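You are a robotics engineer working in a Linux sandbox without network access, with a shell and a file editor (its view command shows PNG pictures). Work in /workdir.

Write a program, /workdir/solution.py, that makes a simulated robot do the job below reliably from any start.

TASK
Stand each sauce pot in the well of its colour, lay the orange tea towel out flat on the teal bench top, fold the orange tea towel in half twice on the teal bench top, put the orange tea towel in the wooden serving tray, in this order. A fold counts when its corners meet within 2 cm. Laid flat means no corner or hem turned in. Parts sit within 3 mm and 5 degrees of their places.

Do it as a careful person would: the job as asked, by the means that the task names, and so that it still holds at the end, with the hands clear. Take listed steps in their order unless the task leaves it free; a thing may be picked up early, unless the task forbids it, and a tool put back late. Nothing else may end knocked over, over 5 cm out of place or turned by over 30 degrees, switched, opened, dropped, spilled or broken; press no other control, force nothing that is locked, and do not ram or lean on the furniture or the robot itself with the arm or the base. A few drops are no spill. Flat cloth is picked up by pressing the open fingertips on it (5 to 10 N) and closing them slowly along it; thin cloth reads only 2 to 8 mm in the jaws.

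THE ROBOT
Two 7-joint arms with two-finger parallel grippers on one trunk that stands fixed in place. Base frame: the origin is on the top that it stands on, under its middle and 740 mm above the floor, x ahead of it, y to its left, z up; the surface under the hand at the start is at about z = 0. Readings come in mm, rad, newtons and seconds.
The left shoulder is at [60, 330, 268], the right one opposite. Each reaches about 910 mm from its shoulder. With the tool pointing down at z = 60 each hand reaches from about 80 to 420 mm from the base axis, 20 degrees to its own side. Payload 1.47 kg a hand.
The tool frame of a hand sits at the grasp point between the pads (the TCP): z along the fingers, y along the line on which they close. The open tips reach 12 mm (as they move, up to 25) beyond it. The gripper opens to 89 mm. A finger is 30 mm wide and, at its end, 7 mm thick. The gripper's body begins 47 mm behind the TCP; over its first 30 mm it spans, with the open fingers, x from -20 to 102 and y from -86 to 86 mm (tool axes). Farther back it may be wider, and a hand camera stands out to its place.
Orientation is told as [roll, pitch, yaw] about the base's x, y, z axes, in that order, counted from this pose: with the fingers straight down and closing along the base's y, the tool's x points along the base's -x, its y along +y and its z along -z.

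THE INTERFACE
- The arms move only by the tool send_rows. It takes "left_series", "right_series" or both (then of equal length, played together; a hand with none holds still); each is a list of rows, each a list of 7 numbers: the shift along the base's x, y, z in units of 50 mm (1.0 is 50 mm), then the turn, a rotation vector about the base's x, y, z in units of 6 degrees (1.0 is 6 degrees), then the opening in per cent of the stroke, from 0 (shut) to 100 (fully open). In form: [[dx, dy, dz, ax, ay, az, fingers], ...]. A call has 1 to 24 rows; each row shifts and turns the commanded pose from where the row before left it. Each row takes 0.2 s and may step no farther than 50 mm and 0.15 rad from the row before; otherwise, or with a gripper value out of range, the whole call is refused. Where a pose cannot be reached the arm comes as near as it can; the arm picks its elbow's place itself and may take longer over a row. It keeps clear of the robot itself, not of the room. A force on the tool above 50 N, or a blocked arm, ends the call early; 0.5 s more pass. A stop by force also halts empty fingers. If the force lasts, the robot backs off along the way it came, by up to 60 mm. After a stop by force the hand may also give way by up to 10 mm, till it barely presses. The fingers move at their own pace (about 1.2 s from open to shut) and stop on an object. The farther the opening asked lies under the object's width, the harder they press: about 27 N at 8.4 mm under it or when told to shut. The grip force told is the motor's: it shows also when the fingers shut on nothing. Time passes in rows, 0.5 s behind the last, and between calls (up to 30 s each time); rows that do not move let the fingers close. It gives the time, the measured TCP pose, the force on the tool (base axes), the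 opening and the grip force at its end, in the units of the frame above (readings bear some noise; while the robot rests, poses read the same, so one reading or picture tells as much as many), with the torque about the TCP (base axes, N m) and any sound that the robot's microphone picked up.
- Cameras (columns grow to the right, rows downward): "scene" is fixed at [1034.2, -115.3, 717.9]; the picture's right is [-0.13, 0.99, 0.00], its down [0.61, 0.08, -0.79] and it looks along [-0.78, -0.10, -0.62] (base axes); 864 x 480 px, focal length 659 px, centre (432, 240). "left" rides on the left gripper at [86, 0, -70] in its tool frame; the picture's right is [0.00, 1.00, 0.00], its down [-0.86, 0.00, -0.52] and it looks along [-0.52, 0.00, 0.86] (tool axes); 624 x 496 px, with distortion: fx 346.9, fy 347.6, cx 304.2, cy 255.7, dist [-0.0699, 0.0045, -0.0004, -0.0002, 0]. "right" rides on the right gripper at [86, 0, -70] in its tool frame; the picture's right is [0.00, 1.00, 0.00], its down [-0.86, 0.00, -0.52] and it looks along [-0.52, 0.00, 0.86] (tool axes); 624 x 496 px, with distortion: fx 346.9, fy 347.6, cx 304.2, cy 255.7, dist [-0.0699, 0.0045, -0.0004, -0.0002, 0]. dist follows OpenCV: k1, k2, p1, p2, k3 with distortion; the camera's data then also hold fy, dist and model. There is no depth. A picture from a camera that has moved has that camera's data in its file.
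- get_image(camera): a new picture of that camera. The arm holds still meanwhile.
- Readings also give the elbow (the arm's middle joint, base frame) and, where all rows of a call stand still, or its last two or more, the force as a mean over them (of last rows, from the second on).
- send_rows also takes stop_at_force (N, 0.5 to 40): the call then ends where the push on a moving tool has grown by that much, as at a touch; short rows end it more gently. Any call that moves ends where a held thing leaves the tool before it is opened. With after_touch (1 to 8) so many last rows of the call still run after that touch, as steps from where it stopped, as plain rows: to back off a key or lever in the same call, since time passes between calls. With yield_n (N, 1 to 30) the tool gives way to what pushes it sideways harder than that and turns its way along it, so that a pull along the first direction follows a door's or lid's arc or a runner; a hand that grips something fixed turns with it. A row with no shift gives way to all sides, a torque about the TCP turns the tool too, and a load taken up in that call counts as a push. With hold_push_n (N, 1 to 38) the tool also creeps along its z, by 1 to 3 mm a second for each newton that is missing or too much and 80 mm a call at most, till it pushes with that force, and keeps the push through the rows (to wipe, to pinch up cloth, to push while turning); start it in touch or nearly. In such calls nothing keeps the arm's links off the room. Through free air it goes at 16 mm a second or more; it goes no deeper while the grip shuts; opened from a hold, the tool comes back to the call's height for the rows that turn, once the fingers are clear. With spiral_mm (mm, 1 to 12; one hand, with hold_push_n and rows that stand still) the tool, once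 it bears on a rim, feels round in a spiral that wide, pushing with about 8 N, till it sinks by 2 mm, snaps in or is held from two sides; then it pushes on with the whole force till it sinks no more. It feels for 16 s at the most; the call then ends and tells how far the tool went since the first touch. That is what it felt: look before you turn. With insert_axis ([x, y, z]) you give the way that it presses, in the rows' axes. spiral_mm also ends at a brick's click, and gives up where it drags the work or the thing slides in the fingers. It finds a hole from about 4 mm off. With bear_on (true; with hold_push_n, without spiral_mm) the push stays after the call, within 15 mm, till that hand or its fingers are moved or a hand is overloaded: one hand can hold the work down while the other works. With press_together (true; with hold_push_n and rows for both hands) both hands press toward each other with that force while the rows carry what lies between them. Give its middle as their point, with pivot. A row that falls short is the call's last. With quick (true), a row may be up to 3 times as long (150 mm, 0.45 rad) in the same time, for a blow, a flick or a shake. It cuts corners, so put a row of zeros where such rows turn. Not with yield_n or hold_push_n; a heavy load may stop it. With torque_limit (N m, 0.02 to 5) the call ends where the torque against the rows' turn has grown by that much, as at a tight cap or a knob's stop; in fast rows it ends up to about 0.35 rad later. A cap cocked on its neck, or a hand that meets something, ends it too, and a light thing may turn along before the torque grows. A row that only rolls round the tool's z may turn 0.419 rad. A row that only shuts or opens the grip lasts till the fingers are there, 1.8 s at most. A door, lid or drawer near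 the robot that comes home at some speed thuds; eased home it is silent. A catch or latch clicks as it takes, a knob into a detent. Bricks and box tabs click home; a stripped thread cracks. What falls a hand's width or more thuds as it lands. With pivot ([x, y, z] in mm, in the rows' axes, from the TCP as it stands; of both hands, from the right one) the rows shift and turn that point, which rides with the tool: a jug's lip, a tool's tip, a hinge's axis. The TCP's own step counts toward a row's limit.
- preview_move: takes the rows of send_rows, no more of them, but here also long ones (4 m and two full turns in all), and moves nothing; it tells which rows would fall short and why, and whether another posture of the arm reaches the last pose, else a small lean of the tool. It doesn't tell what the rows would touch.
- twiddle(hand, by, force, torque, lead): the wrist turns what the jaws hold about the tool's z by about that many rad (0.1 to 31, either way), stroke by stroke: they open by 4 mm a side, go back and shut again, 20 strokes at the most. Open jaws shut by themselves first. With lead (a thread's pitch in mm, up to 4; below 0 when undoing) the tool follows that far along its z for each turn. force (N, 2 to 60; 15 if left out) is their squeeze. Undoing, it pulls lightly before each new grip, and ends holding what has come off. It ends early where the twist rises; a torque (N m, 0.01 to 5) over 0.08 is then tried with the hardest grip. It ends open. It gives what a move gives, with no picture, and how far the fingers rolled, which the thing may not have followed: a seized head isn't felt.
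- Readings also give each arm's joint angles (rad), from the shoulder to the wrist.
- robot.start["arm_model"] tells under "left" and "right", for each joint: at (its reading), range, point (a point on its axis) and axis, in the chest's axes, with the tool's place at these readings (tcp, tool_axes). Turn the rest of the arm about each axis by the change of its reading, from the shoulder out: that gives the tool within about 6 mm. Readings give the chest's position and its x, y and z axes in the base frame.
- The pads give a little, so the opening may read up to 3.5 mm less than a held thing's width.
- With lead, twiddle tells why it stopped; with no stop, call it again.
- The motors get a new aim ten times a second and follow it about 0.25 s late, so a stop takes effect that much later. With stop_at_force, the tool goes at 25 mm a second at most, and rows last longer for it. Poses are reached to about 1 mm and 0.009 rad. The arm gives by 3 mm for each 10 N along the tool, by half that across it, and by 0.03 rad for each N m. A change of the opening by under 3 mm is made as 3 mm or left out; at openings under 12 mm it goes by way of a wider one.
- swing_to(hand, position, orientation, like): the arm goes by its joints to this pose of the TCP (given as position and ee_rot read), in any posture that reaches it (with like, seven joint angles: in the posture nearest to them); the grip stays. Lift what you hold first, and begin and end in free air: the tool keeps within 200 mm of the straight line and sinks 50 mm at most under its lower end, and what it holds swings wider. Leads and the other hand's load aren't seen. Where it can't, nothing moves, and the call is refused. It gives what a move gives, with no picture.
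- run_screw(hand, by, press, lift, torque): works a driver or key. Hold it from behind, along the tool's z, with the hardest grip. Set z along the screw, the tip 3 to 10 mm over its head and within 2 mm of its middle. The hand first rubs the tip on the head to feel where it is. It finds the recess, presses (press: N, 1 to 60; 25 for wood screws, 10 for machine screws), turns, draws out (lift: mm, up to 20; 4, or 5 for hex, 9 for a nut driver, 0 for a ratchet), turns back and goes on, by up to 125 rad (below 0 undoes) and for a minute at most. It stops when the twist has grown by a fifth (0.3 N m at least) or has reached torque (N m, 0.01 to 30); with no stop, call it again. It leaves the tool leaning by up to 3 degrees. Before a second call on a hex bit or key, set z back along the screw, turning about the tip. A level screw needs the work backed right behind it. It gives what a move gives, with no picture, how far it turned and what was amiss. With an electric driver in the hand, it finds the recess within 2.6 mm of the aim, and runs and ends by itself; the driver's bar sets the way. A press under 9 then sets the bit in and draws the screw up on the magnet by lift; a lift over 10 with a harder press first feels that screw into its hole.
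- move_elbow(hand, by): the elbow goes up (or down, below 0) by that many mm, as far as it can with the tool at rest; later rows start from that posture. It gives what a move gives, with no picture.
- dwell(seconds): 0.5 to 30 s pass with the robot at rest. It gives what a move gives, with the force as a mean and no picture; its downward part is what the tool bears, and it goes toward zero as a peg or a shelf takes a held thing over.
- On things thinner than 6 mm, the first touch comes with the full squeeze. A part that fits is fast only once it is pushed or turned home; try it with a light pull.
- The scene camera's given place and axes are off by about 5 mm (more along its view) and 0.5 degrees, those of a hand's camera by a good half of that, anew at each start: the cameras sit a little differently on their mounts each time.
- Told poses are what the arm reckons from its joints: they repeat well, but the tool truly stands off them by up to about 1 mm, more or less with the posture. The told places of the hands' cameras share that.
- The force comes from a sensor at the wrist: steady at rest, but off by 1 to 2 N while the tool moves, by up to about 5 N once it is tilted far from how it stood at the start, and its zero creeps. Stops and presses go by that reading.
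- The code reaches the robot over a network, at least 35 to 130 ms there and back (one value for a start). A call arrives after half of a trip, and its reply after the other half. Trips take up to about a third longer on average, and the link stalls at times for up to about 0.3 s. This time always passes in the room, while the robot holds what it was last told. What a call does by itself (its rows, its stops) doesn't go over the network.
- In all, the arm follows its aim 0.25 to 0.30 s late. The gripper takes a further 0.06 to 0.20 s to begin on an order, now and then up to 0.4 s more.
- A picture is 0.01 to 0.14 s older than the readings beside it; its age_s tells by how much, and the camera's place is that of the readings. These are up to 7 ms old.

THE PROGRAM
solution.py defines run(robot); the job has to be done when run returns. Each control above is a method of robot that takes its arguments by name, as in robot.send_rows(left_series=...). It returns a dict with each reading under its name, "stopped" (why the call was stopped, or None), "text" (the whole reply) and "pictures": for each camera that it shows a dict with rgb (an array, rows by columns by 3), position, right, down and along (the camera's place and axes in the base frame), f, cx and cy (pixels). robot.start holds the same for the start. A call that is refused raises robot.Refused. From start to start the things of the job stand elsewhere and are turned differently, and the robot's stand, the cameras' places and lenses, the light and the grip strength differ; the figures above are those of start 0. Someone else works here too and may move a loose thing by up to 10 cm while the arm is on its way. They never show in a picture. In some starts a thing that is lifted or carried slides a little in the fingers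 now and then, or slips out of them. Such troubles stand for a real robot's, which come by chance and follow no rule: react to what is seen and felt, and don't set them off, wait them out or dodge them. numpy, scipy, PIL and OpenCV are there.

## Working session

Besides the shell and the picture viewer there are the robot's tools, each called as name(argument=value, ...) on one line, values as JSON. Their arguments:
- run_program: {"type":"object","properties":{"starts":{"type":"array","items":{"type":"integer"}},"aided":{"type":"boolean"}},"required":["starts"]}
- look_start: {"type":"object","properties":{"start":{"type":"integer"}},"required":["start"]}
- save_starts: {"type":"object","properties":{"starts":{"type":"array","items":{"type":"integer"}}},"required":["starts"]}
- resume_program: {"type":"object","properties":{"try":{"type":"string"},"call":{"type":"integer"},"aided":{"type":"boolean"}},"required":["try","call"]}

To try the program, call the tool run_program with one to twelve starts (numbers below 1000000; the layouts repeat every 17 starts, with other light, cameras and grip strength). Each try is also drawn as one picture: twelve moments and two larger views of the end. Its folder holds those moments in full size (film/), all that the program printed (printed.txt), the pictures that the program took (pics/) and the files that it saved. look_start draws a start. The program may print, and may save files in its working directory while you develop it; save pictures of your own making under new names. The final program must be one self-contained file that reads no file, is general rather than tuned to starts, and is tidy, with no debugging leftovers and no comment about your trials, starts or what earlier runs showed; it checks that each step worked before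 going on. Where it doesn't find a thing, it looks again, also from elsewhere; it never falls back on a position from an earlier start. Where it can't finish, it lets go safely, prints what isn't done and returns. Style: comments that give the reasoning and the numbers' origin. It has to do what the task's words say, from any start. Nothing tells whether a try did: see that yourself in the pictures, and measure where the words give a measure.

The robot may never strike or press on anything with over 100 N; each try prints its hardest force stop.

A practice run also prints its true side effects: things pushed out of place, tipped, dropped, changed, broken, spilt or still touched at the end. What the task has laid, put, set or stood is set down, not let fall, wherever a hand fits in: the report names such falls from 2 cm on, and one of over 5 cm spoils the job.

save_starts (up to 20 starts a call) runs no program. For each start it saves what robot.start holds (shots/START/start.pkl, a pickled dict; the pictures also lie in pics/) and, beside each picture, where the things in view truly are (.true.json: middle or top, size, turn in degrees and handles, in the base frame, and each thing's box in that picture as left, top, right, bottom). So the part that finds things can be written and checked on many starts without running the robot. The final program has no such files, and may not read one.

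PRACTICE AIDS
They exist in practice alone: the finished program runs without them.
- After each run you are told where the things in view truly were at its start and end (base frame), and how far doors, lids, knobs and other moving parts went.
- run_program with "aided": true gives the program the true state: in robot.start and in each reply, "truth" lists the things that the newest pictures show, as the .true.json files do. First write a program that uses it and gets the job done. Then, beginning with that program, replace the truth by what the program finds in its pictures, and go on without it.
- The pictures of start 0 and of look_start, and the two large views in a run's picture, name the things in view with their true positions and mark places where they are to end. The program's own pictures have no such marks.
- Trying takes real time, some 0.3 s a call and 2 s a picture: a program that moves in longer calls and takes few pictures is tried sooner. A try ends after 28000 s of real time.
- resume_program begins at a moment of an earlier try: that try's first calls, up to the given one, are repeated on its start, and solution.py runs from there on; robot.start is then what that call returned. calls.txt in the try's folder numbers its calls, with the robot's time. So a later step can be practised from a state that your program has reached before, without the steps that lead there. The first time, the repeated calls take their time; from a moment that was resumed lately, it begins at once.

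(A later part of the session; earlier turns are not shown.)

```bash
cd /workdir; sed -n 640,1100p dev/p4_towel.py
```

```text
class TowelJob(Flatten):
    """Folds the flat towel and puts it in the tray."""

    def __init__(self, robot):
        super().__init__(robot)
        self.open_end = AHEAD      # the direction from the second crease to the hems
        self.length = LONG / 2     # and how far apart they are
        self.front = None          # the x of the bench's front edge
        self.refolds = 0

    def open_corner(self, seen):
        """The folded towel's corner where the cloth's four corners lie, and the directions
        of its long and its short side from there."""
        out = seen.axis(self.open_end)
        axes = np.array([out, self.side[1] * left_of(out)])
        return seen.box[0] + seen.box[2] @ axes / 2, -axes

    def is_folded(self, seen, times, in_tray=False):
        """Whether the outline is that of the towel folded so many times. Where two corners miss
        each other by 20 mm, a side grows by half of that, or an end by all of it."""
        if times == 0:
            return not (flaws(seen).any() or overhang(seen))
        size, hanging = np.array([LONG / times, SHORT / 2]), times == 2 and not in_tray and overhang(seen) > 0
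        # Against wood, the pale stripes on the creases do not show; nor do hems past the bench's edge.
        hidden = np.array((18.0, 6.0) if in_tray else (OVERHANG + 15, 0.0) if hanging else (0.0, 0.0))
        lacking = size - hidden - seen.spans.min(axis=1)
        if np.any(seen.spans.max(axis=1) > size + (14, 12)) or lacking.max() > 20 or seen.cuts.max() > 20:
            return False
        if times == 1:
            return True
        # The stripes tell how far the top layer's corner stays behind; they read 3 to 8 mm too much.
        corner, axes = self.open_corner(seen)
        behind = axes @ (seen.weave(corner, *axes, range(-6, 7, 3), 16, ((13, 100), (9, 90)))[1] - corner) - (3, 6)
        worst = max(lacking.max(), seen.cuts.max(), 0 if hanging else behind.max())
        LOG("  packet", lacking, behind, seen.cuts.max(), seen.face())
        # Lower layers are hidden, so the first folds must keep well within the 20 mm.
        return (worst < 14 and seen.face() > 0.77) or (self.refolds > 1 and worst < 17 and seen.face() > 0.7)

    def strip_paths(self, place, half):
        """Ways for the two hands, `half` either side of their middle, to lay the hanging towel as a strip
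        round that place, the best first. It hangs 135 mm. Lowered past the bench's edge and drawn
        back over it, no corner can land tucked under."""
        crease = place[0] - 67
        shapes = [[(self.front + out, 185), (self.front + out, 85), (self.front - 60, 70), (crease, 7)] for out in (50, 32)]
        for shape in shapes + [[(crease + 170, 185), (crease + 150, 125), (crease, 7)]]:
            swept = Grid((crease, place[1] - LONG / 2), (shape[0][0], place[1] + LONG / 2 + 1), 20.0).xy.reshape(-1, 2)
            paths = {h: [(at((x, place[1]) + sign * half * self.side, z), self.yaw) for x, z in shape]
                     for h, sign in ((self.aid, -1), (self.lead, 1))}
            if self.room_at(at(swept, 5)) > 15 and all(self.tips_at(h, *point) for h in paths for point in paths[h]):
                yield paths

    def strip_place(self):
        """Where the strip is easiest to lay and to fold again, also if it lands 15 mm off."""
        def cost(place):
            paths = next(self.strip_paths(place, LONG / 2 - 18), None)
            if paths is None or depth_in(self.bench, rectangle(place, 0, np.array([SHORT / 2, LONG]))).min() < 20:
                return np.inf
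            ends = [(place + off + LONG / 2 * self.side, place + off - LONG / 2 * self.side) for off in (0, -15 * (AHEAD + self.side))]
            folds = [min((plan[0] for plan in self.fold_plans(*pair)), default=100) for pair in ends]
            leans = [np.linalg.norm(self.tips_at(h, *path[-1]).lean) for h, path in paths.items()]
            return sum(folds) + sum(leans) / 5 + dist(place, self.middle) / 30 + 8 * (len(paths[self.lead]) < 4)

        places = self.middle + Grid((-20, -60), (81, 61), 20.0).xy[:, ::2].reshape(-1, 2)
        best = min(places, key=cost)
        LOG("  strip", best, cost(best), self.now["time"])
        return best

    def fold_lengthwise(self, seen):
        """Pinched at both ends of its middle line and lifted, the two halves hang side by
        side, and they stay so when the towel is laid down with a drag."""
        middle, _, size = seen.box
        along, poses, place = seen.axis(self.side), {}, self.strip_place()
        for hand, sign in ((self.aid, -1), (self.lead, 1)):
            rim = seen.points[(seen.points - middle) @ along * sign > size[0] / 2 - 60]
            across = (rim - middle) @ left_of(along)
            spot = middle + sign * (size[0] / 2 - 18) * along + (across.min() + across.max()) / 2 * left_of(along)
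            poses[hand] = self.pinch_pose(hand, spot, heading(-along))
        if not (self.pinch(poses, seen) and self.lift(HANDS, 185.0, 25.0)):
            return False
        self.last_seen = place
        for paths in self.strip_paths(place, dist(*(self.tips(h)[:2] for h in HANDS)) / 2):
            poses = self.tip_poses(paths)
            if poses and self.reaches(poses):
                LOG("  comb", [p for p, _ in paths[self.lead]])
                if not (self.haul({h: path[:1] for h, path in paths.items()}, 25.0)
                        and self.haul({h: path[1:] for h, path in paths.items()}, 18.0)):
                    return False
                self.release(HANDS, -45 * AHEAD, 32.0)
                return True
        return False

    def edge_pose(self, hand, edge, inward, turn, drop=TWO_LAYERS, gap=EDGE_GAP):
        """The hand astride the middle of an end, its outer finger beside the cloth and
        lower than the inner one by the cloth's thickness."""
        spot = edge + (gap / 2 - BESIDE) * inward
        pose = self.pinch_pose(hand, spot, heading(inward) + turn, gap)
        return pose and dipped(pose, at(spot, 8 + drop), gap, -inward, edge_dip(gap, drop))

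    def pinch_edge(self, hand, inward, drop=TWO_LAYERS):
        """The hand slides as it closes, so that the inner finger pins both layers while the
        outer one sweeps them up. The lower layer slips away unless both fingers press hard,
        and they share the push only within half a millimetre of roll. So the hand closes in
        steps, and each time the torque tells how to roll for a little more on the inner one."""
        here, gap, wide = self.pose(hand), self.gap[hand], self.gap[hand]
        self.send({hand: [row(here, here, gap)] * 2})
        free = self.wrench(hand)

        def stance():
            return dipped(here, at((wide - gap) / 2 * inward, 0), gap, -inward, edge_dip(gap, drop))

        last = stance()
        stopped = self.send({hand: [row(last, last, gap)] * 7}, hold_push_n=EDGE_PUSH)
        trace = []
        for attempt in range(20):
            force, torque = self.wrench(hand) - free
            moment = 1000 * torque[:2] @ left_of(inward) + tip_length(gap) * force[:2] @ inward
            excess = np.clip(moment / max(force[2], 3.0) / (gap / 2 + 3.5), -1.3, 1.3) + 0.15
            trace.append('%.0f/%.2f:%.2f(%.0f)' % (self.opening(hand), drop, excess, force[2]))
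            if stopped or gap < 16:
                break
            drop = max(0.0, drop - 0.35 * excess)
            gap -= 5.0 * (gap < wide or abs(excess) < 0.4 or attempt > 6)
            self.gap[hand], rows, last = gap, [row(last, stance(), gap)], stance()
            stopped = self.send({hand: rows + [row(last, last, gap)] * 3}, hold_push_n=EDGE_PUSH)
        LOG("  balance", " ".join(trace))
        return self.close_on([hand], -inward, [(-gap / 2, 0.0, edge_dip(gap, drop), 3)], push=EDGE_PUSH)

    def fold_plans(self, edge, far):
        """The ways to take the strip's end from `edge` over to `far` on a flat arc: the cost, the
        hand, its pose at the start and its way points. The held part stands up in the fingers,
        so they stop that much short, and 7 mm more for the cloth that the crease takes."""
        way, held = unit(far - edge), EDGE_GAP - BESIDE
        start, end = edge + held * way, far - (held + 7) * way
        radius = dist(start, end) / 2
        arc = [at(start + radius * (1 - x) * way, 10 + 0.75 * radius * z) for x, z in direction(np.arange(20.0, 181.0, 20.0))]
        for hand, turn in itertools.product(HANDS, (90, -90)):
            take = self.edge_pose(hand, edge, way, turn)
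            poses = [take and self.tips_at(hand, p, take.yaw, drift=10.0) for p in arc + [at(far + 15 * way, 10)]]
            if all(p and self.clearance(p, 44.0) > 8 for p in poses):
                strain = np.mean([np.linalg.norm(p.lean) + abs(self.twist(hand, p)) / 20 for p in poses])
                yield strain + np.linalg.norm(take.lean), hand, take, poses[:-1]

    def fold_across(self, seen):
        """Takes the lead's end of the strip over to the other end, and strokes it out there: in
        the middle, and near the corners."""
        way = seen.axis(-self.side)
        edge, far, held = seen.end(-way), seen.end(way), EDGE_GAP - BESIDE
        plan = min(self.fold_plans(edge, far), key=lambda plan: plan[0], default=None)
        LOG("FOLD", plan and plan[:2], edge, far, self.now["time"])
        if plan is None:
            return False
        _, hand, take, poses = plan
        self.stand_off(other(hand))
        if not (self.come_down({hand: take}, EDGE_GAP, seen) and self.pinch_edge(hand, way)) or self.move({hand: poses[:3]}, 25.0):
            return False
        LOG("  lifted", self.opening(hand))
        # Two layers that are neatly doubled read 4 to 5 mm, a bunch over 10. That is put back.
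        if not 1.2 < self.opening(hand) < 7.5:
            self.move({hand: poses[1::-1] + [take.to(at(edge + held * way, 9 + tip_length(0.0)))]}, 25.0)
            self.release([hand], -60 * way)
            return False
        if self.move({hand: poses[3:]}, 25.0):
            return False
        DEBUG_LOOK(self, hand)
        self.last_seen, self.open_end, self.length = far - LONG / 4 * way, way, LONG / 2
        self.release([hand])
        DEBUG_LOOK(self, hand)
        for back, aside, drop in STROKES:
            self.unroll(hand, far - back * way + aside * self.side[1] * left_of(way), way, take.yaw, drop)
            DEBUG_LOOK(self, hand)
        return True

    def unroll(self, hand, pin, way, yaw, drop):
        """The grip leaves the held end curled up. One fingertip pins all layers behind the curl,
        so that none is dragged. The other, higher by `drop`, strokes it out as the hand
        opens, and at last presses it down, which lasts."""
        gaps = np.linspace(12.0, STROKE, 14)
        spot = pin + gaps[0] / 2 * way
        pose = self.pinch_pose(hand, spot, yaw, gaps[0])
        if self.come_down({hand: pose and dipped(pose, at(spot, 12), gaps[0], -way, edge_dip(gaps[0], drop))}, gaps[0]):
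            steps = [((b - a) / 2, b, -edge_dip(b, drop), 1) for a, b in zip(gaps, gaps[1:])]
            self.rub([hand], 7.0, way, *steps, (0.0, STROKE, 0.5, 3), (0.0, STROKE, 0.5, 3))
        self.release([hand])

    def packet(self, seen):
        """The folded towel's middle and the heading of its open end, as one vector."""
        out = self.open_end = seen.axis(self.open_end)
        if depth_in(self.bench, seen.end(out)) > 15:   # else its hems may be out of sight
            self.length = dist(seen.end(out), seen.end(-out))
        return np.r_[seen.end(-out) + self.length / 2 * out, heading(out)]

    def landings(self, hand, turn):
        """The ways in which this hand can lay the hanging towel in the tray, each with a cost.
        A hand that leans along the hems lets the towel hang askew, so that counts threefold."""
        for end, flip in itertools.product((0, 180), (0, 180)):
            way = direction(self.tray.yaw + end)
            poses = [self.tips_at(hand, at(self.tray.middle + run * way, FLOOR_Z + z), heading(way) + turn + flip, drift=10.0)
                     for run, z in LANDING]
            if not all(poses):
                continue
            cost = np.mean([3 * abs(p.lean[0]) + abs(p.lean[1]) + abs(self.twist(hand, p)) / 30 for p in poses])
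            for dip in range(40, -21, -10):   # leaning back over the towel bends its hems least
                last = dipped(poses[-1], at(self.tray.middle + LANDING[-1][0] * way, FLOOR_Z + LANDING[-1][1] - 4), 0.0, way, dip)
                if self.in_reach(hand, last) and self.room_in_tray(last, 8.0) > 5:
                    yield cost + flip - dip / 4, way, poses[:-1] + [last]
                    break

    def slide_track(self, start, goal):
        """Places of the folded towel from start to goal, 10 mm or 4 degrees apart, that keep it
        off the tray and on the bench; else None. It goes over the edge square and last of all."""
        def margins(place):
            frame = rectangle(place[:2], place[2], np.array([LONG, SHORT]) / 2)
            rim = np.concatenate(np.linspace(frame, np.roll(frame, 1, axis=0), 6))
            return self.room_at(at(rim, 5)), depth_in(self.bench, rim).min()

        near = goal - (OVERHANG + 15, 0, 0)
        vias = [[np.r_[(start + near)[:2] / 2 + bulge * AHEAD, part * start[2]], near]
                for bulge in (0, 35, -35, 70) for part in (0.5, 1.0, 0.0)]
        need = np.minimum((10, -OVERHANG - 15), np.array(margins(start)) - 2)
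        for via in [[]] if np.all(np.abs(goal - start) < (90, 30, 15)) else vias:
            track = [start]
            for place in via + [goal]:
                count = int(max(dist(place[:2], track[-1][:2]) / 10, abs(place[2] - track[-1][2]) / 4)) + 1
                track += list(np.linspace(track[-1], place, count + 1)[1:])
            if all(np.all(margins(place) > need) for place in track):
                return track
        return None

    def scoop_pose(self, hand, edge, turn, out, z, gap=STROKE, upper=0.0):
        """The hand leaning back over the bench's front edge as far as the arm reaches, since a
        flat pad lifts hems where a steep one crumples them. The tip of its lower pad is `out` mm
        beyond the point `edge` and at the height z, or higher to keep the other at `upper`."""
        for lean in range(48, 21, -2):
            cos, sin = direction(lean)
            place = at(edge + (out - gap / 2 * cos) * AHEAD, max(z, upper - gap * sin) - 7 * sin)
            pose = dipped(Pose(np.zeros(3), turn), place, gap, AHEAD, lean)
            if self.in_reach(hand, pose, 634.0):
                return pose if self.clearance(pose, gap) > 8 else None
        return None

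    def scoop(self, hand, edge, turn):
        """Way points that take the lower finger down past the overhanging hems, which droop by
        15 mm, well under them and up. The upper finger just clears the towel meanwhile."""
        stations = ((OVERHANG + 16, 40, 0), (OVERHANG + 16, -42, 24), (9, -42, 12), (9, -8, 0), (5, 5, 0))
        return [self.scoop_pose(hand, edge, turn, out, z, upper=upper) for out, z, upper in stations]

    def plan_carry(self, start):
        """The easiest way into the tray: the hand, the point on the bench's front edge where it
        takes the towel, its turn there, and the towel's track to that point."""
        plans = []
        for hand, turn in itertools.product(HANDS, (90, -90)):
            landing = min((cost for cost, _, _ in self.landings(hand, turn)), default=None)
            for y in start[1] + np.arange(-600.0, 601.0, 20.0) if landing is not None else ():
                edge = np.array([self.front, y])
                way = self.scoop(hand, edge, turn)
                if all(way) and depth_in(self.bench, edge - 100 * AHEAD) > 85:
                    lacking = max(0.0, 44 - abs(way[2].lean[1]))
                    plans.append((landing + lacking ** 2 / 2 + abs(y - start[1]) / 10 + abs(self.twist(hand, way[2])) / 30, hand, edge, turn))
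        for cost, hand, edge, turn in sorted(plans, key=lambda p: p[0]):
            track = self.slide_track(start, np.r_[edge + (OVERHANG - self.length / 2) * AHEAD, 0.0])
            if track:
                LOG("CARRY", start, cost, hand, edge, turn, [p.lean[1] for p in self.scoop(hand, edge, turn)], len(track), self.now["time"])
                return hand, edge, turn, track
        return None

    def slide(self, seen, track):
        """Two fingertips that press with 6 N take all four layers along the track. The hand
        that gets farthest does it."""
        plans = []
        for hand, turn, lean in itertools.product(HANDS, (90, -90), (0, -10, 10, -20, 20)):
            poses = []
            for x, y, angle in track:
                pose = Pose(np.zeros(3), angle + turn, (lean, 0))
                pose = pose.to(at((x, y) + 10 * direction(angle), 16) - tip_length(SLIDE_GAP) * pose.axes[:, 2])
                if not (self.tips_allowed(hand, pose.p) and self.clearance(pose, SLIDE_GAP) > 8
                        and all(self.in_reach(hand, pose.moved(z * UP)) for z in (-10, 65))):
                    break
                poses.append(pose)
            if len(poses) > 1:
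                ease = len(poses) - abs(lean) / 10 - max(abs(self.twist(hand, p)) for p in poses) / 100
                plans.append((ease, hand, poses))
        if not plans:
            return False
        _, hand, poses = max(plans, key=lambda p: p[0])
        LOG("  slide", hand, poses[0].yaw, poses[0].lean, len(poses), len(track))
        self.park(other(hand))
        self.gap[hand] = SLIDE_GAP
        if self.travel(hand, poses[0].moved(65 * UP)):
            self.prepare(hand, poses)
        if self.come_down({hand: poses[0]}, SLIDE_GAP, seen) and self.rub([hand], 6.0, AHEAD):
            self.send({hand: [row(a, b, SLIDE_GAP) for a, b in zip(poses, poses[1:])]}, hold_push_n=6.0)
            self.last_seen, self.open_end = track[len(poses) - 1][:2], direction(track[len(poses) - 1][2])
        self.release([hand])
        return True

    def take_hems(self, hand, edge, turn, seen):
        """Takes all four overhanging hems by their faces, which shifts no layer, and draws them
        in over the bench. Four layers read 4 to 5 mm. But so may two that are doubled over, so
        a look must also show that nothing is left hanging over the edge."""
        way, self.gap[hand] = self.scoop(hand, edge, turn), STROKE
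        gaps = np.linspace(STROKE, 0.0, 12)
        poses = [self.scoop_pose(hand, edge, turn, 5, 5, gap) for gap in gaps]
        if not (all(poses) and self.travel(hand, way[0]) and seen.still_fits(self.look(hand))):
            return False

        def work_jaws(order):   # the lower finger stays where it is
            self.gap[hand] = gaps[order][-1]
            self.send({hand: [row(a, b, gap) for a, b, gap in zip(poses[order], poses[order][1:], gaps[order][1:])]})

        self.move({hand: way[1]}, 20.0)
        if not self.move({hand: way[2]}, 6.0, stop_at_force=12.0):
            DEBUG_LOOK(self, hand)
            self.move({hand: way[3:]}, 8.0)
            DEBUG_LOOK(self, hand)
            work_jaws(slice(None))
            LOG("  hems", self.opening(hand))
            DEBUG_LOOK(self, hand)
            if self.opening(hand) > 3.0:
                self.move({hand: poses[-1].moved(at(-45 * AHEAD, 60))}, 20.0)
                view = self.look(hand)
                beyond = Grid(edge + (4, -50), edge + (14, 50), 2.0).xy
                LOG("  left", "#%d" % self.pics, view.sample(view.mask["orange"], at(beyond, -4.0)).mean(), self.opening(hand), TRUE(self, "towel"))
                if view.sample(view.mask["orange"], at(beyond, -4.0)).mean() < 0.2:
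                    return True
                self.move({hand: poses[-1]}, 20.0)
            work_jaws(slice(None, None, -1))
        self.move({hand: way[1::-1]}, 12.0)
        return False

    def lay_in_tray(self, hand, turn):
        """Peels the towel off the bench, sets its crease down at one end of the tray and its hems
        at the other. Tells whether it got there."""
        edge, yaw = self.tips(hand)[:2], self.pose(hand).yaw
        if not self.haul({hand: [(at(edge - back * AHEAD, z), yaw) for back, z in ((35, 130), (70, HANG + 45))]}, 25.0):
            return False
        DEBUG_LOOK(self)
        _, way, poses = min(self.landings(hand, turn), key=lambda landing: landing[0])
        LOG("  landing", way, [(p.p, self.twist(hand, p), p.lean) for p in poses[::5]], yaw)
        self.open_end = way
        self.load[hand] = np.array(list(itertools.product((-70, 0, 70), (0,), (60, 130, HANG + 20))), float)
        over = self.travel(hand, poses[0], 25.0) and self.has_cloth(hand)
        self.load[hand] = np.zeros((0, 3))
        DEBUG_LOOK(self)
        if over:
            self.prepare(hand, poses[1:])
        if not over or self.move({hand: poses[1:]}, 14.0):
            return False
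        DEBUG_LOOK(self, hand)
        # The upper finger opens, and the lower one is drawn out from under the hems.
        across, along = poses[-1].axes[:, 1:].T
        opened, self.gap[hand] = poses[-1].moved(-np.sign(across[:2] @ way) * 12 * across), 24.0
        self.move({hand: opened}, 3.0)
        self.move({hand: opened.moved(-35 * along)}, 8.0)
        self.release([hand])
        DEBUG_LOOK(self, hand)
        return True

    def put_in_tray(self, seen):
        """Folded, the towel cannot be pinched up: only its upper layers would come. So it is slid
        till its hems hang over the bench's edge, and taken there."""
        self.stand_pots()   # they are looked at once more, and show where the tray is now
        self.heap = []
        for _ in range(7):
            plan = self.plan_carry(self.packet(seen))
            if plan is None:
                return False
            hand, edge, turn, track = plan
            if np.any(np.abs(track[-1] - track[0]) > (3.5, 1, 5)):
                if not self.slide(seen, track):
                    return False
            elif self.take_hems(hand, edge, turn, seen):
                return self.lay_in_tray(hand, turn)
            self.park(other(hand))
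            seen = self.see_from(hand, self.last_seen, 300.0, turn, 8.0) or self.see_towel(330.0, 8.0)
            self.front = seen.bench_edge(self.front)
            LOG("  front", self.front)
            if not self.is_folded(seen, 2):
                return False
        return False

    def see_tray(self):
        """The towel's outline in the tray, or None if it is not there."""
        hand = self.nearer_hand(self.tray.middle)
        view = self.look_at(hand, at(self.tray.middle, FLOOR_Z), 340.0)
        seen = view and Outline(view, self.tray.box, None, FLOOR_Z + 8)
        LOG("  pic", "#%d" % self.pics, hand, "t", self.now["time"], seen and seen.found and (seen.share, seen.box, seen.spans.min(1), seen.spans.max(1), seen.cuts, depth_in(self.tray.box, seen.points).min()), TRUE(self, "towel"))
        return seen if seen and seen.found and seen.share > 0.04 else None

    def take_from_tray(self, seen):
        """Lifts a towel that did not land well back onto the bench: by its top layer, near the
        corner, so that it unfolds."""
        corner, axes = self.open_corner(seen)
        spot = min(seen.cells, key=lambda p: dist(p, corner + 50 * axes.sum(axis=0)) + dist(p, self.tray.middle) / 3)
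        for hand, twist in itertools.product((self.lead, self.aid), (0, 45, -45, 90, -90)):
            low = self.either_way(hand, spot, self.bearing(hand, spot) + 180 + twist, floor=FLOOR_Z + 6)
            if low is None:
                continue
            self.gap[hand] = PINCH_GAP
            self.park(other(hand))
            if not self.travel(hand, low.moved(90 * UP)):
                continue
            self.move({hand: low}, 6.0, stop_at_force=6.0)
            if self.close_on([hand]):
                self.last_seen = self.middle - 60 * self.side
                for z in (520.0, 470.0, 420.0):
                    goal = self.tips_at(hand, at(self.last_seen, z), self.bearing(hand, self.last_seen) + 180)
                    if goal and self.lift([hand], z) and self.travel(hand, goal):
                        self.go(self.shifted([hand], (80 * self.side, 200), (140 * self.side, 40)), 30.0)
                        break
            return

    def do_towel(self):
        """Each round does a step and then looks whether the towel is as that step should leave
        it, or else as it was before. If it is neither, or a step cannot be done from where
        the towel lies, the work begins again with laying it flat."""
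        self.choose_sides()
        self.front = self.bench[:, 0].max() - 5
        steps = [Step(self.flatten, None, 480.0, 2.0, "laid flat"), Step(self.fold_lengthwise, 0, 480.0, 2.0, "folded"),
                 Step(self.fold_across, 1, 460.0, 5.0, "folded twice"), Step(self.put_in_tray, 2, 330.0, 8.0, "in the tray")]
        stage, done, history = 0, True, []
        for _ in range(120):
            if stage + done == len(steps):
                seen = self.see_tray()
                DEBUG_CORNERS(self, 4, [4])
                if seen and self.is_folded(seen, 2, in_tray=True):
                    LOG("END", self.now["time"], TRUE(self, "towel"))
                    return
                if seen:
                    self.take_from_tray(seen)
                    self.drop_all()
                stage, done, self.refolds = 0, True, self.refolds + 1
            seen = self.see_towel(*steps[stage + done][2:4])
            wanted = stage + done
            stage = next((n for n in (wanted, stage) if n and self.is_folded(seen, steps[n].folds)), 0)
            self.refolds += wanted == 3 and stage == 0
            LOG("STATE", stage, self.now["time"], seen.face() if stage else "")
            history.append(stage)
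            DEBUG_CORNERS(self, stage, history)
            if stage and history[-4:] == [stage] * 4:
                stage = 0
                self.start_afresh(seen)
            else:
                done = steps[stage].do(seen)
            done = done or stage == 0
            self.drop_all()
            DEBUG_LIMIT(self)
        raise GiveUp("the towel is not " + steps[stage].aim)
```

```bash
cd /workdir; cat dev/p3_pots.py | sed -n 1,280p
```

```text
# --------------------------------------------------------------- the survey

SURE = 0.8   # pots score 0.85 or more, other patches 0.72 or less


class Survey(Room):
    """Finds the bench and the things on it, and how the hands' cameras are mounted."""

    def __init__(self, robot):
        super().__init__(robot)
        self.well_colours = None
        self.doubted = set()   # the colours of pots that may have toppled

    @property
    def wells(self):
        return dict(zip(self.well_colours, self.tray.wells))

    def stands(self, colour):
        return colour in self.pots and dist(self.pots[colour][0], self.wells[colour]) < 5

    def set_tray(self, tray):
        """The pots that stand in their wells go where the tray goes."""
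        standing = [c for c in COLOURS if self.well_colours and self.stands(c)]
        self.tray = tray
        self.pots.update({c: (self.wells[c], FLOOR_Z) for c in standing})

    def overviews(self, back=False):
        """Pictures of the whole bench from 500 mm up, each hand sweeping its half;
        with `back`, from other places, which show what lies behind the arms' feet."""
        stations = ([(400, 50, 175, 14), (400, 330, 180, 14), (410, 400, 180, -12), (330, 570, 195, 14)] if not back else
                    [(260, 70, 150, 0), (470, 200, 180, -10), (140, 640, 235, 0)])
        views = []
        self.gap = dict.fromkeys(HANDS, STROKE)
        for pair in zip(stations, stations[::-1]):
            goals = {h: Pose((x, side * y, 430), side * yaw, (lean, 0))
                     for h, side, (x, y, yaw, lean) in zip(HANDS, (1, -1), pair)}
            ways = {h: self.route(h, self.pose(h), goals[h]) for h in HANDS}
            for hand in HANDS:
                self.prepare(hand, ways[hand])
            self.move(ways)
            views += [self.look(h) for h in HANDS]
        return views

    def survey(self):
        """Looks for everything afresh; where something is missing, from other places too."""
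        if self.bench is None:
            # The arms may start with the wrist near its stop, so they first swing to a
            # plain posture, the one farther out first so that the other finds room.
            for hand in sorted(HANDS, key=lambda h: -self.pose(h).p[1] * self.shoulder[h][1]):
                self.swing(hand, Pose((400, self.shoulder[hand][1], 430), 180, (14, 0)))
        else:
            for hand in sorted(HANDS, key=lambda h: self.pose(h).p[1] * self.shoulder[h][1]):
                self.park(hand)
        views, tray = [], None
        for back in (False, True):
            views += self.overviews(back)
            bench = find_bench(views) if self.bench is None else self.bench
            tray = None if bench is None else find_tray(views, bench)
            if tray is None:
                continue
            # This search is good to 8 mm; a closer measure within that still holds.
            if self.tray is None or np.abs(tray.footprint - self.tray.footprint).max() > 12:
                self.set_tray(tray)
            self.bench = bench
            self.heap = find_heap(views, bench, self.tray)
            self.note_pots(views)
            if self.heap and len(self.pots) == len(COLOURS):
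                break
        LOG("survey", self.now["time"], self.bench, tray and (tray.middle, tray.yaw), self.heap, list(self.pots.items()))
        if tray is None:
            raise GiveUp("the tray was not found")

    def bench_places(self, step):
        places = Grid(self.bench.min(axis=0), self.bench.max(axis=0), step).xy.reshape(-1, 2)
        return places[depth_in(self.bench, places) > 0]

    def note_pots(self, views):
        places = self.bench_places(4.0)
        in_tray = depth_in(self.tray.footprint, places) > 0
        for colour in COLOURS:
            if self.well_colours and self.stands(colour):
                continue
            self.pots.pop(colour, None)
            for region, foot in ((places[~in_tray], 0.0), (places[in_tray], FLOOR_Z)):
                found = [f for f in (find_pot(v, colour, region, foot) for v in views) if f[0] > SURE]
                if found and colour not in self.pots:
                    best = max(found, key=lambda f: f[0])[1]
                    self.pots[colour] = np.median([p for _, p in found if dist(p, best) < 20], axis=0), foot
            if self.well_colours and colour not in self.pots:
                grid = Grid(self.bench.min(axis=0), self.bench.max(axis=0), 4.0)
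                patch = ndimage.uniform_filter(grid.share(views, colour, POT_RADIUS) * self.only_pot(colour, grid.xy), 7)
                if patch.max() > 0.25:
                    self.note_pot(colour, grid.place(np.unravel_index(patch.argmax(), patch.shape)))
                    self.doubted.add(colour)

    def note_pot(self, colour, place):
        self.pots[colour] = place, FLOOR_Z * (depth_in(self.tray.footprint, place) > 0)

    def only_pot(self, colour, places):
        """Where this colour can only be its pot's: off its well, the other pots' labels and
        the robot's white feet."""
        posts = self.posts((colour, "towel"))
        posts = np.r_[posts[posts[:, 3] == 0, :3], [(*self.wells[colour], RIM_RADIUS + 2)]]
        aside = np.linalg.norm(places[..., None, :] - posts[:, :2], axis=-1) - posts[:, 2]
        return (aside.min(axis=-1) > 4) & (depth_in(self.bench, places) > 0)

    def shape_in(self, view, colour):
        return view and pot_shape(view, colour, *self.pots[colour], lambda places: self.only_pot(colour, places))

    def inspect(self, colour):
        """Looks straight down on a pot till two looks agree, since it may still be rolling.
        Returns the direction of its lid if it lies, else None."""
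        for hand in sorted(HANDS, key=lambda h: abs(dist(self.pots[colour][0], self.shoulder[h][:2]) - 330)):
            for _ in range(4):
                old = self.pots[colour][0]
                shape = self.shape_in(self.look_at(hand, at(old, POT_RADIUS), 220, leans=(-18, 0, -40, 20)), colour)
                LOG("inspect", colour, hand, old, shape, TRUE(self, colour), self.now["time"])
                if not shape:
                    break
                self.note_pot(colour, shape[0])
                if dist(shape[0], old) < 3:
                    return shape[1]
        return None

    def sightings(self, hand, target, find):
        """What `find` makes of up to three close pictures, the hand turned three ways."""
        sides = [(-80, -55, -110), (0, 25, -25), (80, 55, 110)]
        if self.twist(hand, self.pose(hand)) > 0:
            sides.reverse()
        views = (self.look_at(hand, target, 235, twists) for twists in sides)
        found = [(view, find(view)) for view in views if view is not None]
        return [(view, places) for view, places in found if places is not None]

    def calibrate_on_wells(self, hand):
        """Finds this hand's camera mount, and with it the wells to half a millimetre."""
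        def rims(view):
            places, scores = find_rims(view, self.tray)
            return places if scores.min() > 0.05 else None

        seen = self.sightings(hand, at(self.tray.wells.mean(axis=0), RIM_Z), rims)
        if len(seen) < 2:
            return False
        mount, x, misfit = fit_mount(seen, RIM_Z, lambda x: Tray(x[:2], x[2]).wells,
                                     np.r_[self.tray.middle, self.tray.yaw])
        LOG("mount wells", hand, len(seen), mount, misfit)
        if misfit > 1.5:
            return False
        self.mount[hand], self.tray = mount, Tray(x[:2], x[2])
        votes = sum(rim_votes(*sighting) for sighting in seen)
        self.well_colours = [COLOURS[k] for k in optimize.linear_sum_assignment(-votes)[1]]
        return True

    def calibrate_on_pot(self, hand, colour):
        old, foot = self.pots[colour]

        def lid(view):
            score, place = find_pot(view, colour, square(old, 20), foot)
            return place[None] if score > SURE else None

        seen = self.sightings(hand, at(old, foot + POT_HEIGHT), lid)
        if len(seen) < 2:
            return False
        mount, place, misfit = fit_mount(seen, foot + POT_HEIGHT, lambda x: x[None], old)
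        LOG("mount pot", hand, len(seen), mount, misfit)
        if misfit > 1.5:
            return False
        self.mount[hand], self.pots[colour] = mount, (place, foot)
        return True

    def calibrate(self):
        """The wells are the best marks; a hand that is too far from them uses a pot."""
        first = self.nearer_hand(self.tray.wells.mean(axis=0))
        for _ in range(3):
            if self.calibrate_on_wells(first):
                break
            self.survey()
        else:
            raise GiveUp("the wells were not found")
        hand = other(first)
        foot = self.shoulder[hand][:2]
        if dist(self.tray.wells.mean(axis=0), foot) > 620 or not self.calibrate_on_wells(hand):
            handy = sorted(self.pots, key=lambda c: abs(dist(self.pots[c][0], foot) - 380))
            any(self.calibrate_on_pot(hand, colour) for colour in handy[:2])


# ------------------------------------------------------------------ the pots

POT_GAP, RELEASE_GAP = 56.0, 45.0   # 10 mm a side to take a pot, 5 mm to let it go
GRASP_Z = 46.0                      # the pads' middle over the pot's foot: above the tray's wall


def pot_pose(place, foot, yaw, lean):
    """The hand round a pot; the pads' middle lies 10 mm beyond the TCP. The hand leans
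    only about the line on which it closes, so the pads stay upright."""
    pose = Pose(np.zeros(3), yaw, (lean, 0))
    return pose.to(at(place, foot + GRASP_Z) - 10 * pose.axes[:, 2])


def lying_pose(place, foot, lid, turn, lean):
    """The hand round a lying pot, turned so far from its lid's direction: across it at the
    same spot as on a standing one, or over its ends. With the pads' middle 23 mm up,
    the tips' corners stay 3 mm off the bench."""
    pose = Pose(np.zeros(3), lid + turn, (lean, 0))
    along = 0.0 if turn % 180 else GRASP_Z - POT_HEIGHT / 2
    return pose.to(at(place + along * direction(lid), foot + 23) - 10 * pose.axes[:, 2])


def pot_points(lean):
    """The foot of a held pot, in the tool frame."""
    pose = pot_pose(np.zeros(2), 0.0, 0.0, lean)
    return (at(POT_RADIUS * direction(np.arange(0.0, 360.0, 45.0)), 0.0) - pose.p) @ pose.axes


class PotJob(Survey):
    """Stands the pots in their wells."""

    def __init__(self, robot):
        super().__init__(robot)
        self.failed = []   # (colour, hand, lean) with which the arm did not get through
        self.relayed = set()

    def strain(self, hand, colour, pose, gap):
        """The cost of having the hand round the pot in this pose; infinite if it cannot be."""
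        above = self.approach(pose)
        if not (self.in_reach(hand, pose) and self.in_reach(hand, above)):
            return np.inf
        room = min(self.clearance(p, gap, (colour, "towel")) for p in (pose, pose.toward(above, 0.5), above))
        # The robot lets a hand near the other arm's foot or behind the mast only in some postures.
        cramped = (max(0.0, 200 - dist(pose.p[:2], self.shoulder[other(hand)][:2]))
                   + max(0.0, 130 - pose.p[0]) * (pose.p[1] * self.shoulder[hand][1] < 0)) / 12
        return abs(self.twist(hand, pose)) / 60 + 25 / min(room, 25) + cramped if room > 3 else np.inf

    def holds(self, hand, colour, place, foot, lean, gap):
        """The best ways, with their costs, to have the hand round the pot standing at this place."""
        poses = [pot_pose(place, foot, self.bearing(hand, place) + 180 + twist, lean) for twist in range(-150, 151, 10)]
        options = sorted(((self.strain(hand, colour, pose, gap), pose) for pose in poses), key=lambda o: o[0])
        return [option for option in options[:8:3] if option[0] < np.inf]

    @staticmethod
    def approach(pose):
        return pose.moved(-75 * pose.axes[:, 2])

    def plan(self, colour, place, foot, most=np.inf):
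        """Finds a hand and its poses to take the pot from where it stands to the place, at a
        cost of no more than `most`."""
        plans = []
        for hand, lean in itertools.product(HANDS, (0, 15, -15, 30, -30, 42, -42)):
            takes = self.holds(hand, colour, *self.pots[colour], lean, POT_GAP)
            sets = self.holds(hand, colour, place, foot, lean, RELEASE_GAP) if takes else []
            cost = abs(lean) / 8 + 10 * self.failed.count((colour, hand, lean))
            plans += [(cost + a + b + max(self.stretch(hand, p) for p in (take, put)) / 300, hand, take, put)
                      for a, take in takes for b, put in sets]
        for cost, hand, take, put in sorted(plans, key=lambda p: p[0])[:40]:
            if (cost <= most and self.clear_route(hand, self.pose(hand), self.approach(take), POT_GAP, self.load[hand])
                    and self.clear_route(hand, take.moved(25 * UP), put.moved(30 * UP), 35,
                                         pot_points(take.lean[0]), (colour,))):
                return hand, take, put
        return None

    def free_spots(self, colour, hand):
        """Some spots for a pot, on its way to its well, where this hand has room all round."""
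        start, well = self.pots[colour][0], self.wells[colour]
        spots = [p for p in self.bench_places(30.0)
                 if 270 < dist(p, self.shoulder[hand][:2]) < 540 and dist(p, start) > 60 and p[0] > 170
                 and depth_in(self.bench, p) > 70 and self.room_at(at(p, 10)[None], (colour,)) > 55]
        return sorted(spots, key=lambda p: dist(p, start) + 0.5 * dist(p, well))[:80:8]

    def relay_plan(self, colour):
        """Where no one grip serves both ends well, the pot first goes to a free spot from which
        the hand nearer the well can take it with any lean."""
        for spot in self.free_spots(colour, self.nearer_hand(self.wells[colour])):
            plan = self.plan(colour, spot, 0.0)
            if plan:
                return plan
        return None

    def raising_plan(self, colour, lid):
        """A lying pot is taken with the fingers leaning toward its foot, and a quarter turn
```

```bash
cd /workdir; cat dev/p3_pots.py | sed -n 280,530p; cat dev/dbg.py dev/e4.py
```

```text
        """A lying pot is taken with the fingers leaning toward its foot, and a quarter turn
        about the line on which they close stands it up. The camera allows 42 degrees of
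        lean its way and the box on the hand's back 65. Where there is no room for such a
        grip, the pot is first laid on a free spot, its lid toward the shoulder."""
        raising = [(0, -50, 40), (180, 25, -65), (180, 34, -56)]
        shifting = [(turn, lean, None) for lean in (0, -15, 15, -30, 30) for turn in (0, 180, 90, 270)]
        hands = sorted(HANDS, key=lambda h: dist(self.pots[colour][0], self.shoulder[h][:2]))
        for (turn, lean, raised), hand in itertools.product(raising + shifting, hands):
            take, gap = lying_pose(*self.pots[colour], lid, turn, lean), 80.0 if turn % 180 else POT_GAP
            if (colour, hand, lean) in self.failed or self.strain(hand, colour, take, gap) > 12:
                continue
            for spot in self.free_spots(colour, hand):
                if raised:
                    puts = self.holds(hand, colour, spot, 0.0, raised, RELEASE_GAP)
                else:
                    poses = [lying_pose(spot, 0.0, self.bearing(hand, spot) + 180 + k, turn, lean) for k in (0, 45, -45)]
                    puts = [(self.strain(hand, colour, pose, gap), pose) for pose in poses]
                for cost, put in puts:
                    if cost < 4 and self.clearance(put, gap) > 10:
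                        return hand, take, put, gap
        raise GiveUp("no way was found to stand the %s pot up" % colour)

    def has_pot(self, hand):
        """Gripped across or by its ends; the pads give a little."""
        return self.gap[hand] == 0 and min(abs(self.opening(hand) + 1 - w) for w in (2 * POT_RADIUS, POT_HEIGHT)) < 4.5

    def fail(self, colour, hand, pose):
        self.failed.append((colour, hand, pose.lean[0]))
        self.doubted.add(colour)

    def hover(self, colour, hand, take, gap):
        """Takes the open hand to just before the pot. Returns a picture from there, since
        the pot may have been moved meanwhile, or None."""
        self.park(other(hand))
        self.gap[hand] = gap
        if self.travel(hand, self.approach(take)):
            return self.look(hand)
        self.fail(colour, hand, take)
        self.park(hand)
        return None

    def grasp(self, colour, hand, take, **options):
        """Grips the pot from there and lifts it a little; tells whether the hand has it."""
        gap, way = self.gap[hand], [take.moved(-45 * take.axes[:, 2]), take]
        known = self.pots.pop(colour)
        self.prepare(hand, way + [take.moved(75 * UP)])
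        if not self.reaches({hand: way}):
            self.pots[colour] = known
            self.failed.append((colour, hand, take.lean[0]))
            return False
        if not self.move({hand: way}, 25.0, **options):
            self.settle(hand, take)
            self.grip({hand: 0.0})
            if self.has_pot(hand):
                self.move({hand: take.moved(25 * UP)}, 25.0)
                return True
        self.fail(colour, hand, take)
        self.let_go(hand, gap)
        return False

    def take_pot(self, colour, hand, take):
        """Returns the pose in which the standing pot was gripped, or None."""
        view = self.hover(colour, hand, take, POT_GAP)
        if view is None:
            return None
        old, foot = self.pots[colour]
        # Before an arm's white foot, only the sides of the white pot stand out.
        for span, enough in ((130, SURE), (8, 0.25)):
            score, place = find_pot(view, colour, square(old, span), foot)
            LOG("take", colour, hand, score, place, old, TRUE(self, colour))
            if score > enough:
                break
        else:
            self.fail(colour, hand, take)
            del self.pots[colour]
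            return None
        self.pots[colour] = place, foot
        take = pot_pose(place, foot, take.yaw, take.lean[0])
        if dist(place, old) > 15:
            self.doubted.add(colour)
        elif self.grasp(colour, hand, take):
            self.load[hand] = pot_points(take.lean[0])
            return take
        return None

    def raise_pot(self, colour, lid):
        hand, take, put, gap = self.raising_plan(colour, lid)
        LOG("raise", colour, hand, take.p, take.yaw, take.lean[0], put.p, put.yaw, put.lean[0], gap, self.now["time"])
        view = self.hover(colour, hand, take, gap)
        shape = self.shape_in(view, colour)
        if view is None or shape and dist(shape[0], self.pots[colour][0]) > 8:
            return
        if self.grasp(colour, hand, take, stop_at_force=15.0):
            self.move({hand: take.moved(70 * UP)}, 25.0)
            self.load[hand] = pot_points(put.lean[0]) if put.lean[0] != take.lean[0] else self.load[hand]
            if self.set_down(colour, hand, put, gap):
                self.failed.clear()
            else:
                self.give_back(colour, hand, take, gap)

    def let_go(self, hand, gap=RELEASE_GAP):
        self.grip({hand: gap})
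        self.load[hand] = np.zeros((0, 3))
        back = self.approach(self.pose(hand))
        if self.move({hand: back}, 30.0) or self.off(hand, back) > 15:
            self.rise(hand)

    def carry(self, hand, goal):
        return self.travel(hand, goal, 35.0) and self.has_pot(hand)

    def lower(self, hand, goal):
        """Lowers the held pot till it bears; tells how far above the goal the hand is then.
        Brushing a well's wall stays under 10 N."""
        self.move({hand: goal.moved(-1.5 * UP)}, 5.0, stop_at_force=10.0)
        LOG("lowered", self.pose(hand).p - goal.p, self.force(hand), bool(self.now["stopped"]))
        return self.pose(hand).p[2] - goal.p[2]

    def set_down(self, colour, hand, put, gap=RELEASE_GAP):
        """Sets the held pot on the bench or on the tray's floor and lets it go; tells
        whether it got there."""
        if not self.carry(hand, put.moved(20 * UP)):
            return False
        self.lower(hand, put)
        self.note_pot(colour, (put.p + 10 * put.axes[:, 2])[:2])
        self.let_go(hand, gap)
        return True

    def give_back(self, colour, hand, origin, gap=RELEASE_GAP):
        """After a carry that failed: the way was blocked, the tray has moved or the pot has
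        slipped out. If the hand still has it, it goes back to where it was taken."""
        self.fail(colour, hand, origin)
        if not (self.has_pot(hand) and self.set_down(colour, hand, origin, gap)):
            if self.has_pot(hand):
                raise GiveUp("the arm is held up with the %s pot" % colour)
            self.let_go(hand)
        self.survey()

    def sight_well(self, colour, hand, put):
        """Holds the pot so that the camera sees the well just past it, 12 degrees off the
        fingers' direction. Returns the well's place and how far the pot has slid, or None."""
        well = self.wells[colour]
        hovers = []
        for turn, depth, aside in itertools.product((0, 45, -45, 90, -90), (190.0, 225.0, 260.0), (0.21, 0.1)):
            hover = Pose(put.p, put.yaw + turn, put.lean)
            hover = hover.to(at(well, RIM_Z) - hover.axes @ (86 - aside * depth, 0, depth - 70))
            if hover.p[2] > 138 and self.in_reach(hand, hover):
                hovers.append(hover)
        for hover in hovers[:10:3]:
            if self.carry(hand, hover):
                break
            if not self.has_pot(hand):
                return None
        else:
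            LOG("no hover")
            return (well, 0.0) if self.carry(hand, put.moved(70 * UP)) else None
        view, pose = self.look(hand), self.pose(hand)
        rim, score = climb(lambda p: rim_score(view, p), well, 9.0)
        pads = pose.p + 10 * pose.axes[:, 2]
        drop = pot_drop(view, pads[:2], pads[2] - GRASP_Z)
        LOG("rim", colour, rim - well, score, rim_votes(view, rim[None])[0], "drop", drop, pads - (0, 0, 16), TRUE(self, colour))
        if score < 0.05 or COLOURS[rim_votes(view, rim[None]).argmax()] != colour:
            return None
        self.set_tray(Tray(self.tray.middle + rim - well, self.tray.yaw))
        return rim, drop

    def insert(self, colour, hand, put):
        """Takes the held pot into its well; tells whether it stands there."""
        for _ in range(3):
            sighted = self.sight_well(colour, hand, put)
            if sighted is None:
                return False
            well, drop = sighted
            goal = pot_pose(well, FLOOR_Z, put.yaw, put.lean[0])
            over = goal.moved((24 + drop) * UP)
            way = [goal.moved((70 + drop) * UP), over]
            self.prepare(hand, way + [goal, self.approach(goal)])
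            if not self.reaches({hand: way + [goal]}) or self.move({hand: way}, 25.0):
                return False
            self.settle(hand, over)
            # The well is 18 mm deep, so a pot that bears within 8 mm of the floor is in it.
            # One that has slid down in the fingers bears sooner: there the wall is felt for.
            seated = self.lower(hand, goal) <= 8
            if not seated and self.has_pot(hand):
                self.send({hand: [[0.0] * 7] * 4}, hold_push_n=8.0, spiral_mm=5.0, insert_axis=[0, 0, -1])
                high = self.pose(hand).p[2] - goal.p[2]
                seated = high <= 8 or high - drop <= 8 and "two sides" in self.now["text"]
                LOG("spiral", high, self.now["text"][:200])
            if seated and self.has_pot(hand):
                self.let_go(hand)
                self.pots[colour] = well, FLOOR_Z
                return True
            self.move({hand: self.pose(hand).moved(70 * UP)}, 25.0)
        return False

    def move_pot(self, colour):
        """One step toward the well: upright, to a spot from where it can be reached, or into it."""
        lid = self.inspect(colour) if colour in self.doubted else None
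        if lid is not None:
            self.raise_pot(colour, lid)
            return
        # An easy move costs 3 to 8. One that strains the arm is tried only after a relay.
        plan = self.plan(colour, self.wells[colour], FLOOR_Z, np.inf if colour in self.relayed else 10.0)
        relay = None if plan else self.relay_plan(colour)
        plan = None if relay else plan or self.plan(colour, self.wells[colour], FLOOR_Z)
        if not (plan or relay):
            raise GiveUp("no way was found to reach the %s pot" % colour)
        hand, take, put = plan or relay
        if relay:
            self.relayed.add(colour)
        LOG("plan" if plan else "relay", colour, hand, take.p, take.yaw, take.lean[0], put.p, put.yaw, self.now["time"])
        origin = self.take_pot(colour, hand, take)
        if origin and not (self.insert if plan else self.set_down)(colour, hand, put):
            self.give_back(colour, hand, origin)

    def check_pots(self):
        """Whether the four lids show in a row at the wells' pitch, which also tells where the
        tray is now. If they do not, even after a survey, the strays are forgotten."""
        for again in (False, True):
            if again:
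                self.survey()
            row_middle = self.tray.wells.mean(axis=0)
            view = self.look_at(self.nearer_hand(row_middle), at(row_middle, FLOOR_Z + POT_HEIGHT), 260 + 40 * again)
            found = {c: find_pot(view, c, square(well, 22), FLOOR_Z) for c, well in self.wells.items() if view}
            LOG("check", [(score, place is not None and place - self.wells[c]) for c, (score, place) in found.items()])
            places = {c: place for c, (score, place) in found.items() if score > 0.5}
            if len(places) == len(COLOURS):
                tray = tray_from_rims(np.array(list(places.values())))
                if max(map(dist, tray.wells, places.values())) < 4:
                    self.set_tray(tray)
                    return True
        for colour, well in self.wells.items():
            if colour not in places or dist(places[colour], well) > 10:
                del self.pots[colour]
        return False

    def stand_pots(self):
        for _ in range(30):   # eight moves at the most if all goes well
            if all(map(self.stands, COLOURS)) and self.check_pots():
                return
            if len(self.pots) < len(COLOURS):
                self.survey()
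            todo = [c for c in self.pots if not self.stands(c)]
            if todo:
                # A pot that may have toppled is in the others' way. A well near an arm's foot
                # needs a leaning hand, so it is filled while its neighbours are empty.
                self.move_pot(min(todo, key=lambda c: (c not in self.doubted, min(dist(self.wells[c], s[:2]) for s in self.shoulder.values()))))
            elif len(self.pots) < len(COLOURS):
                break
        raise GiveUp("not in their wells: " + ", ".join(c for c in COLOURS if not self.stands(c)))

import time as _time, traceback as _tb
np.set_printoptions(precision=2, suppress=True, linewidth=200)
def _f(x):
    if isinstance(x, (float, np.floating)): return '%.3g' % x if abs(x) < 100 else '%.0f' % x
    if isinstance(x, np.ndarray):
        m = np.abs(x).max() if x.size else 0
        return str(np.round(x.astype(float), 2).tolist() if m < 5 else np.round(x.astype(float), 1).tolist() if m < 100 else np.round(x).astype(int).tolist()).replace(' ', '')
    if isinstance(x, (tuple, list)): return '(' + ' '.join(map(_f, x)) + ')'
    if isinstance(x, dict): return '{' + ' '.join(_f(np.array(v) if isinstance(v, list) else v) for v in x.values()) + '}'
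    return str(x)
def LOG(*a):
    with open('log.txt', 'a') as f: print(*map(_f, a), file=f)
def truth(a, name):
    r = [x for x in a.now.get('truth') or [] if name in x['name']]
    return r[0] if r else None
def TRUE(a, name):
    t = truth(a, {'red': 'chilli', 'white': 'garlic', 'green': 'mint', 'yellow': 'mango'}.get(name, name))
    return t and {k: v for k, v in t.items() if k in (('own_corners', 'lies_open', 'top_z') if name == 'towel' else ('centre', 'tilt'))}
def DEBUG_LOOK(a, cam='scene'):
    if a.aided: a.look(cam); LOG('  scene', '#%d' % a.pics, a.calls, TRUE(a, 'towel'), [a.opening(h) for h in HANDS])
def DEBUG_LIMIT(a):
    if a.now['time'] > T_LIMIT: raise GiveUp('time')
T_LIMIT = 1150
def DEBUG_CORNERS(a, stage, history):
    t = truth(a, 'towel')
    if not (a.aided and t and stage >= 2 and history[-2:] != [stage] * 2): return
    C = np.array(t['own_corners'], float); mid = np.array(t['centre'][:2], float)
    groups = [C] if stage > 2 else [C[[0, 3]], C[[1, 2]]]
    LOG('SPREAD', stage, [round(max(dist(p, q) for p in g for q in g)) for g in groups], C)
    for g in groups:
        c = g.mean(axis=0); hand = a.nearer_hand(c)
        v = a.look_at(hand, c, 170.0)
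        if v: LOG('  close', stage, '#%d' % a.pics, hand, TRUE(a, 'towel'))
class Dbg(TowelJob):
    calls = 0
    def note(self, reply):
        self.calls += 1
        if reply.get('stopped') and 'as was asked' not in reply['stopped']: LOG('   STOP', self.calls, reply['stopped'][:110])
        for h in HANDS:
            if reply.get(h + '_elbow', [0])[0] < -100: LOG('   ELBOW', self.calls, h, np.array(reply[h + '_elbow']))
        return super().note(reply)
    def reaches(self, paths):
        self.calls += 1
        series = self.rows(paths, step=400.0, row_turn=1.5)
        try: text = self.robot.preview_move(**{h + "_series": r for h, r in series.items()})['text']
        except self.robot.Refused as e: text = 'short REFUSED ' + str(e)
        r = 'short' not in text
        if not r: LOG('   short', self.calls, [(h, q.p, q.yaw, q.lean) for h, p in paths.items() for q in [p if isinstance(p, Pose) else p[-1]]], text[:260].replace('\n', ' '))
        return r
    pics = 0
    def look(self, camera):
        self.pics += 1
        return super().look(camera)
    def travel(self, hand, goal, *a, **k):
        r = super().travel(hand, goal, *a, **k)
        if not r: LOG('   no travel', self.calls, hand, self.pose(hand).p, goal.p, goal.yaw, goal.lean)
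        return r
    def move(self, paths, step=48.0, **o):
        r = super().move(paths, step, **o)
        for h, p in paths.items():
            g = p if isinstance(p, Pose) else p[-1]
            if not r and self.off(h, g) > 8: LOG('   OFF', self.calls, h, self.pose(h).p, g.p, g.yaw, g.lean)
        return r
def main(robot, *steps):
    j = Dbg(robot); j.aided = bool(robot.start.get('truth'))
    try:
        for s in steps: s(j)
    except GiveUp as e: LOG('GIVEUP', e); print('GIVEUP', e)
    except Exception: LOG(_tb.format_exc()); print(_tb.format_exc()[-300:])
    j.drop_all() if hasattr(j, 'lead') else None
    for h in HANDS: j.park(h)
    LOG('done', j.now['time'], _time.process_time())
def run(robot):
    main(robot, Dbg.survey, Dbg.calibrate, Dbg.stand_pots, Dbg.do_towel)
```

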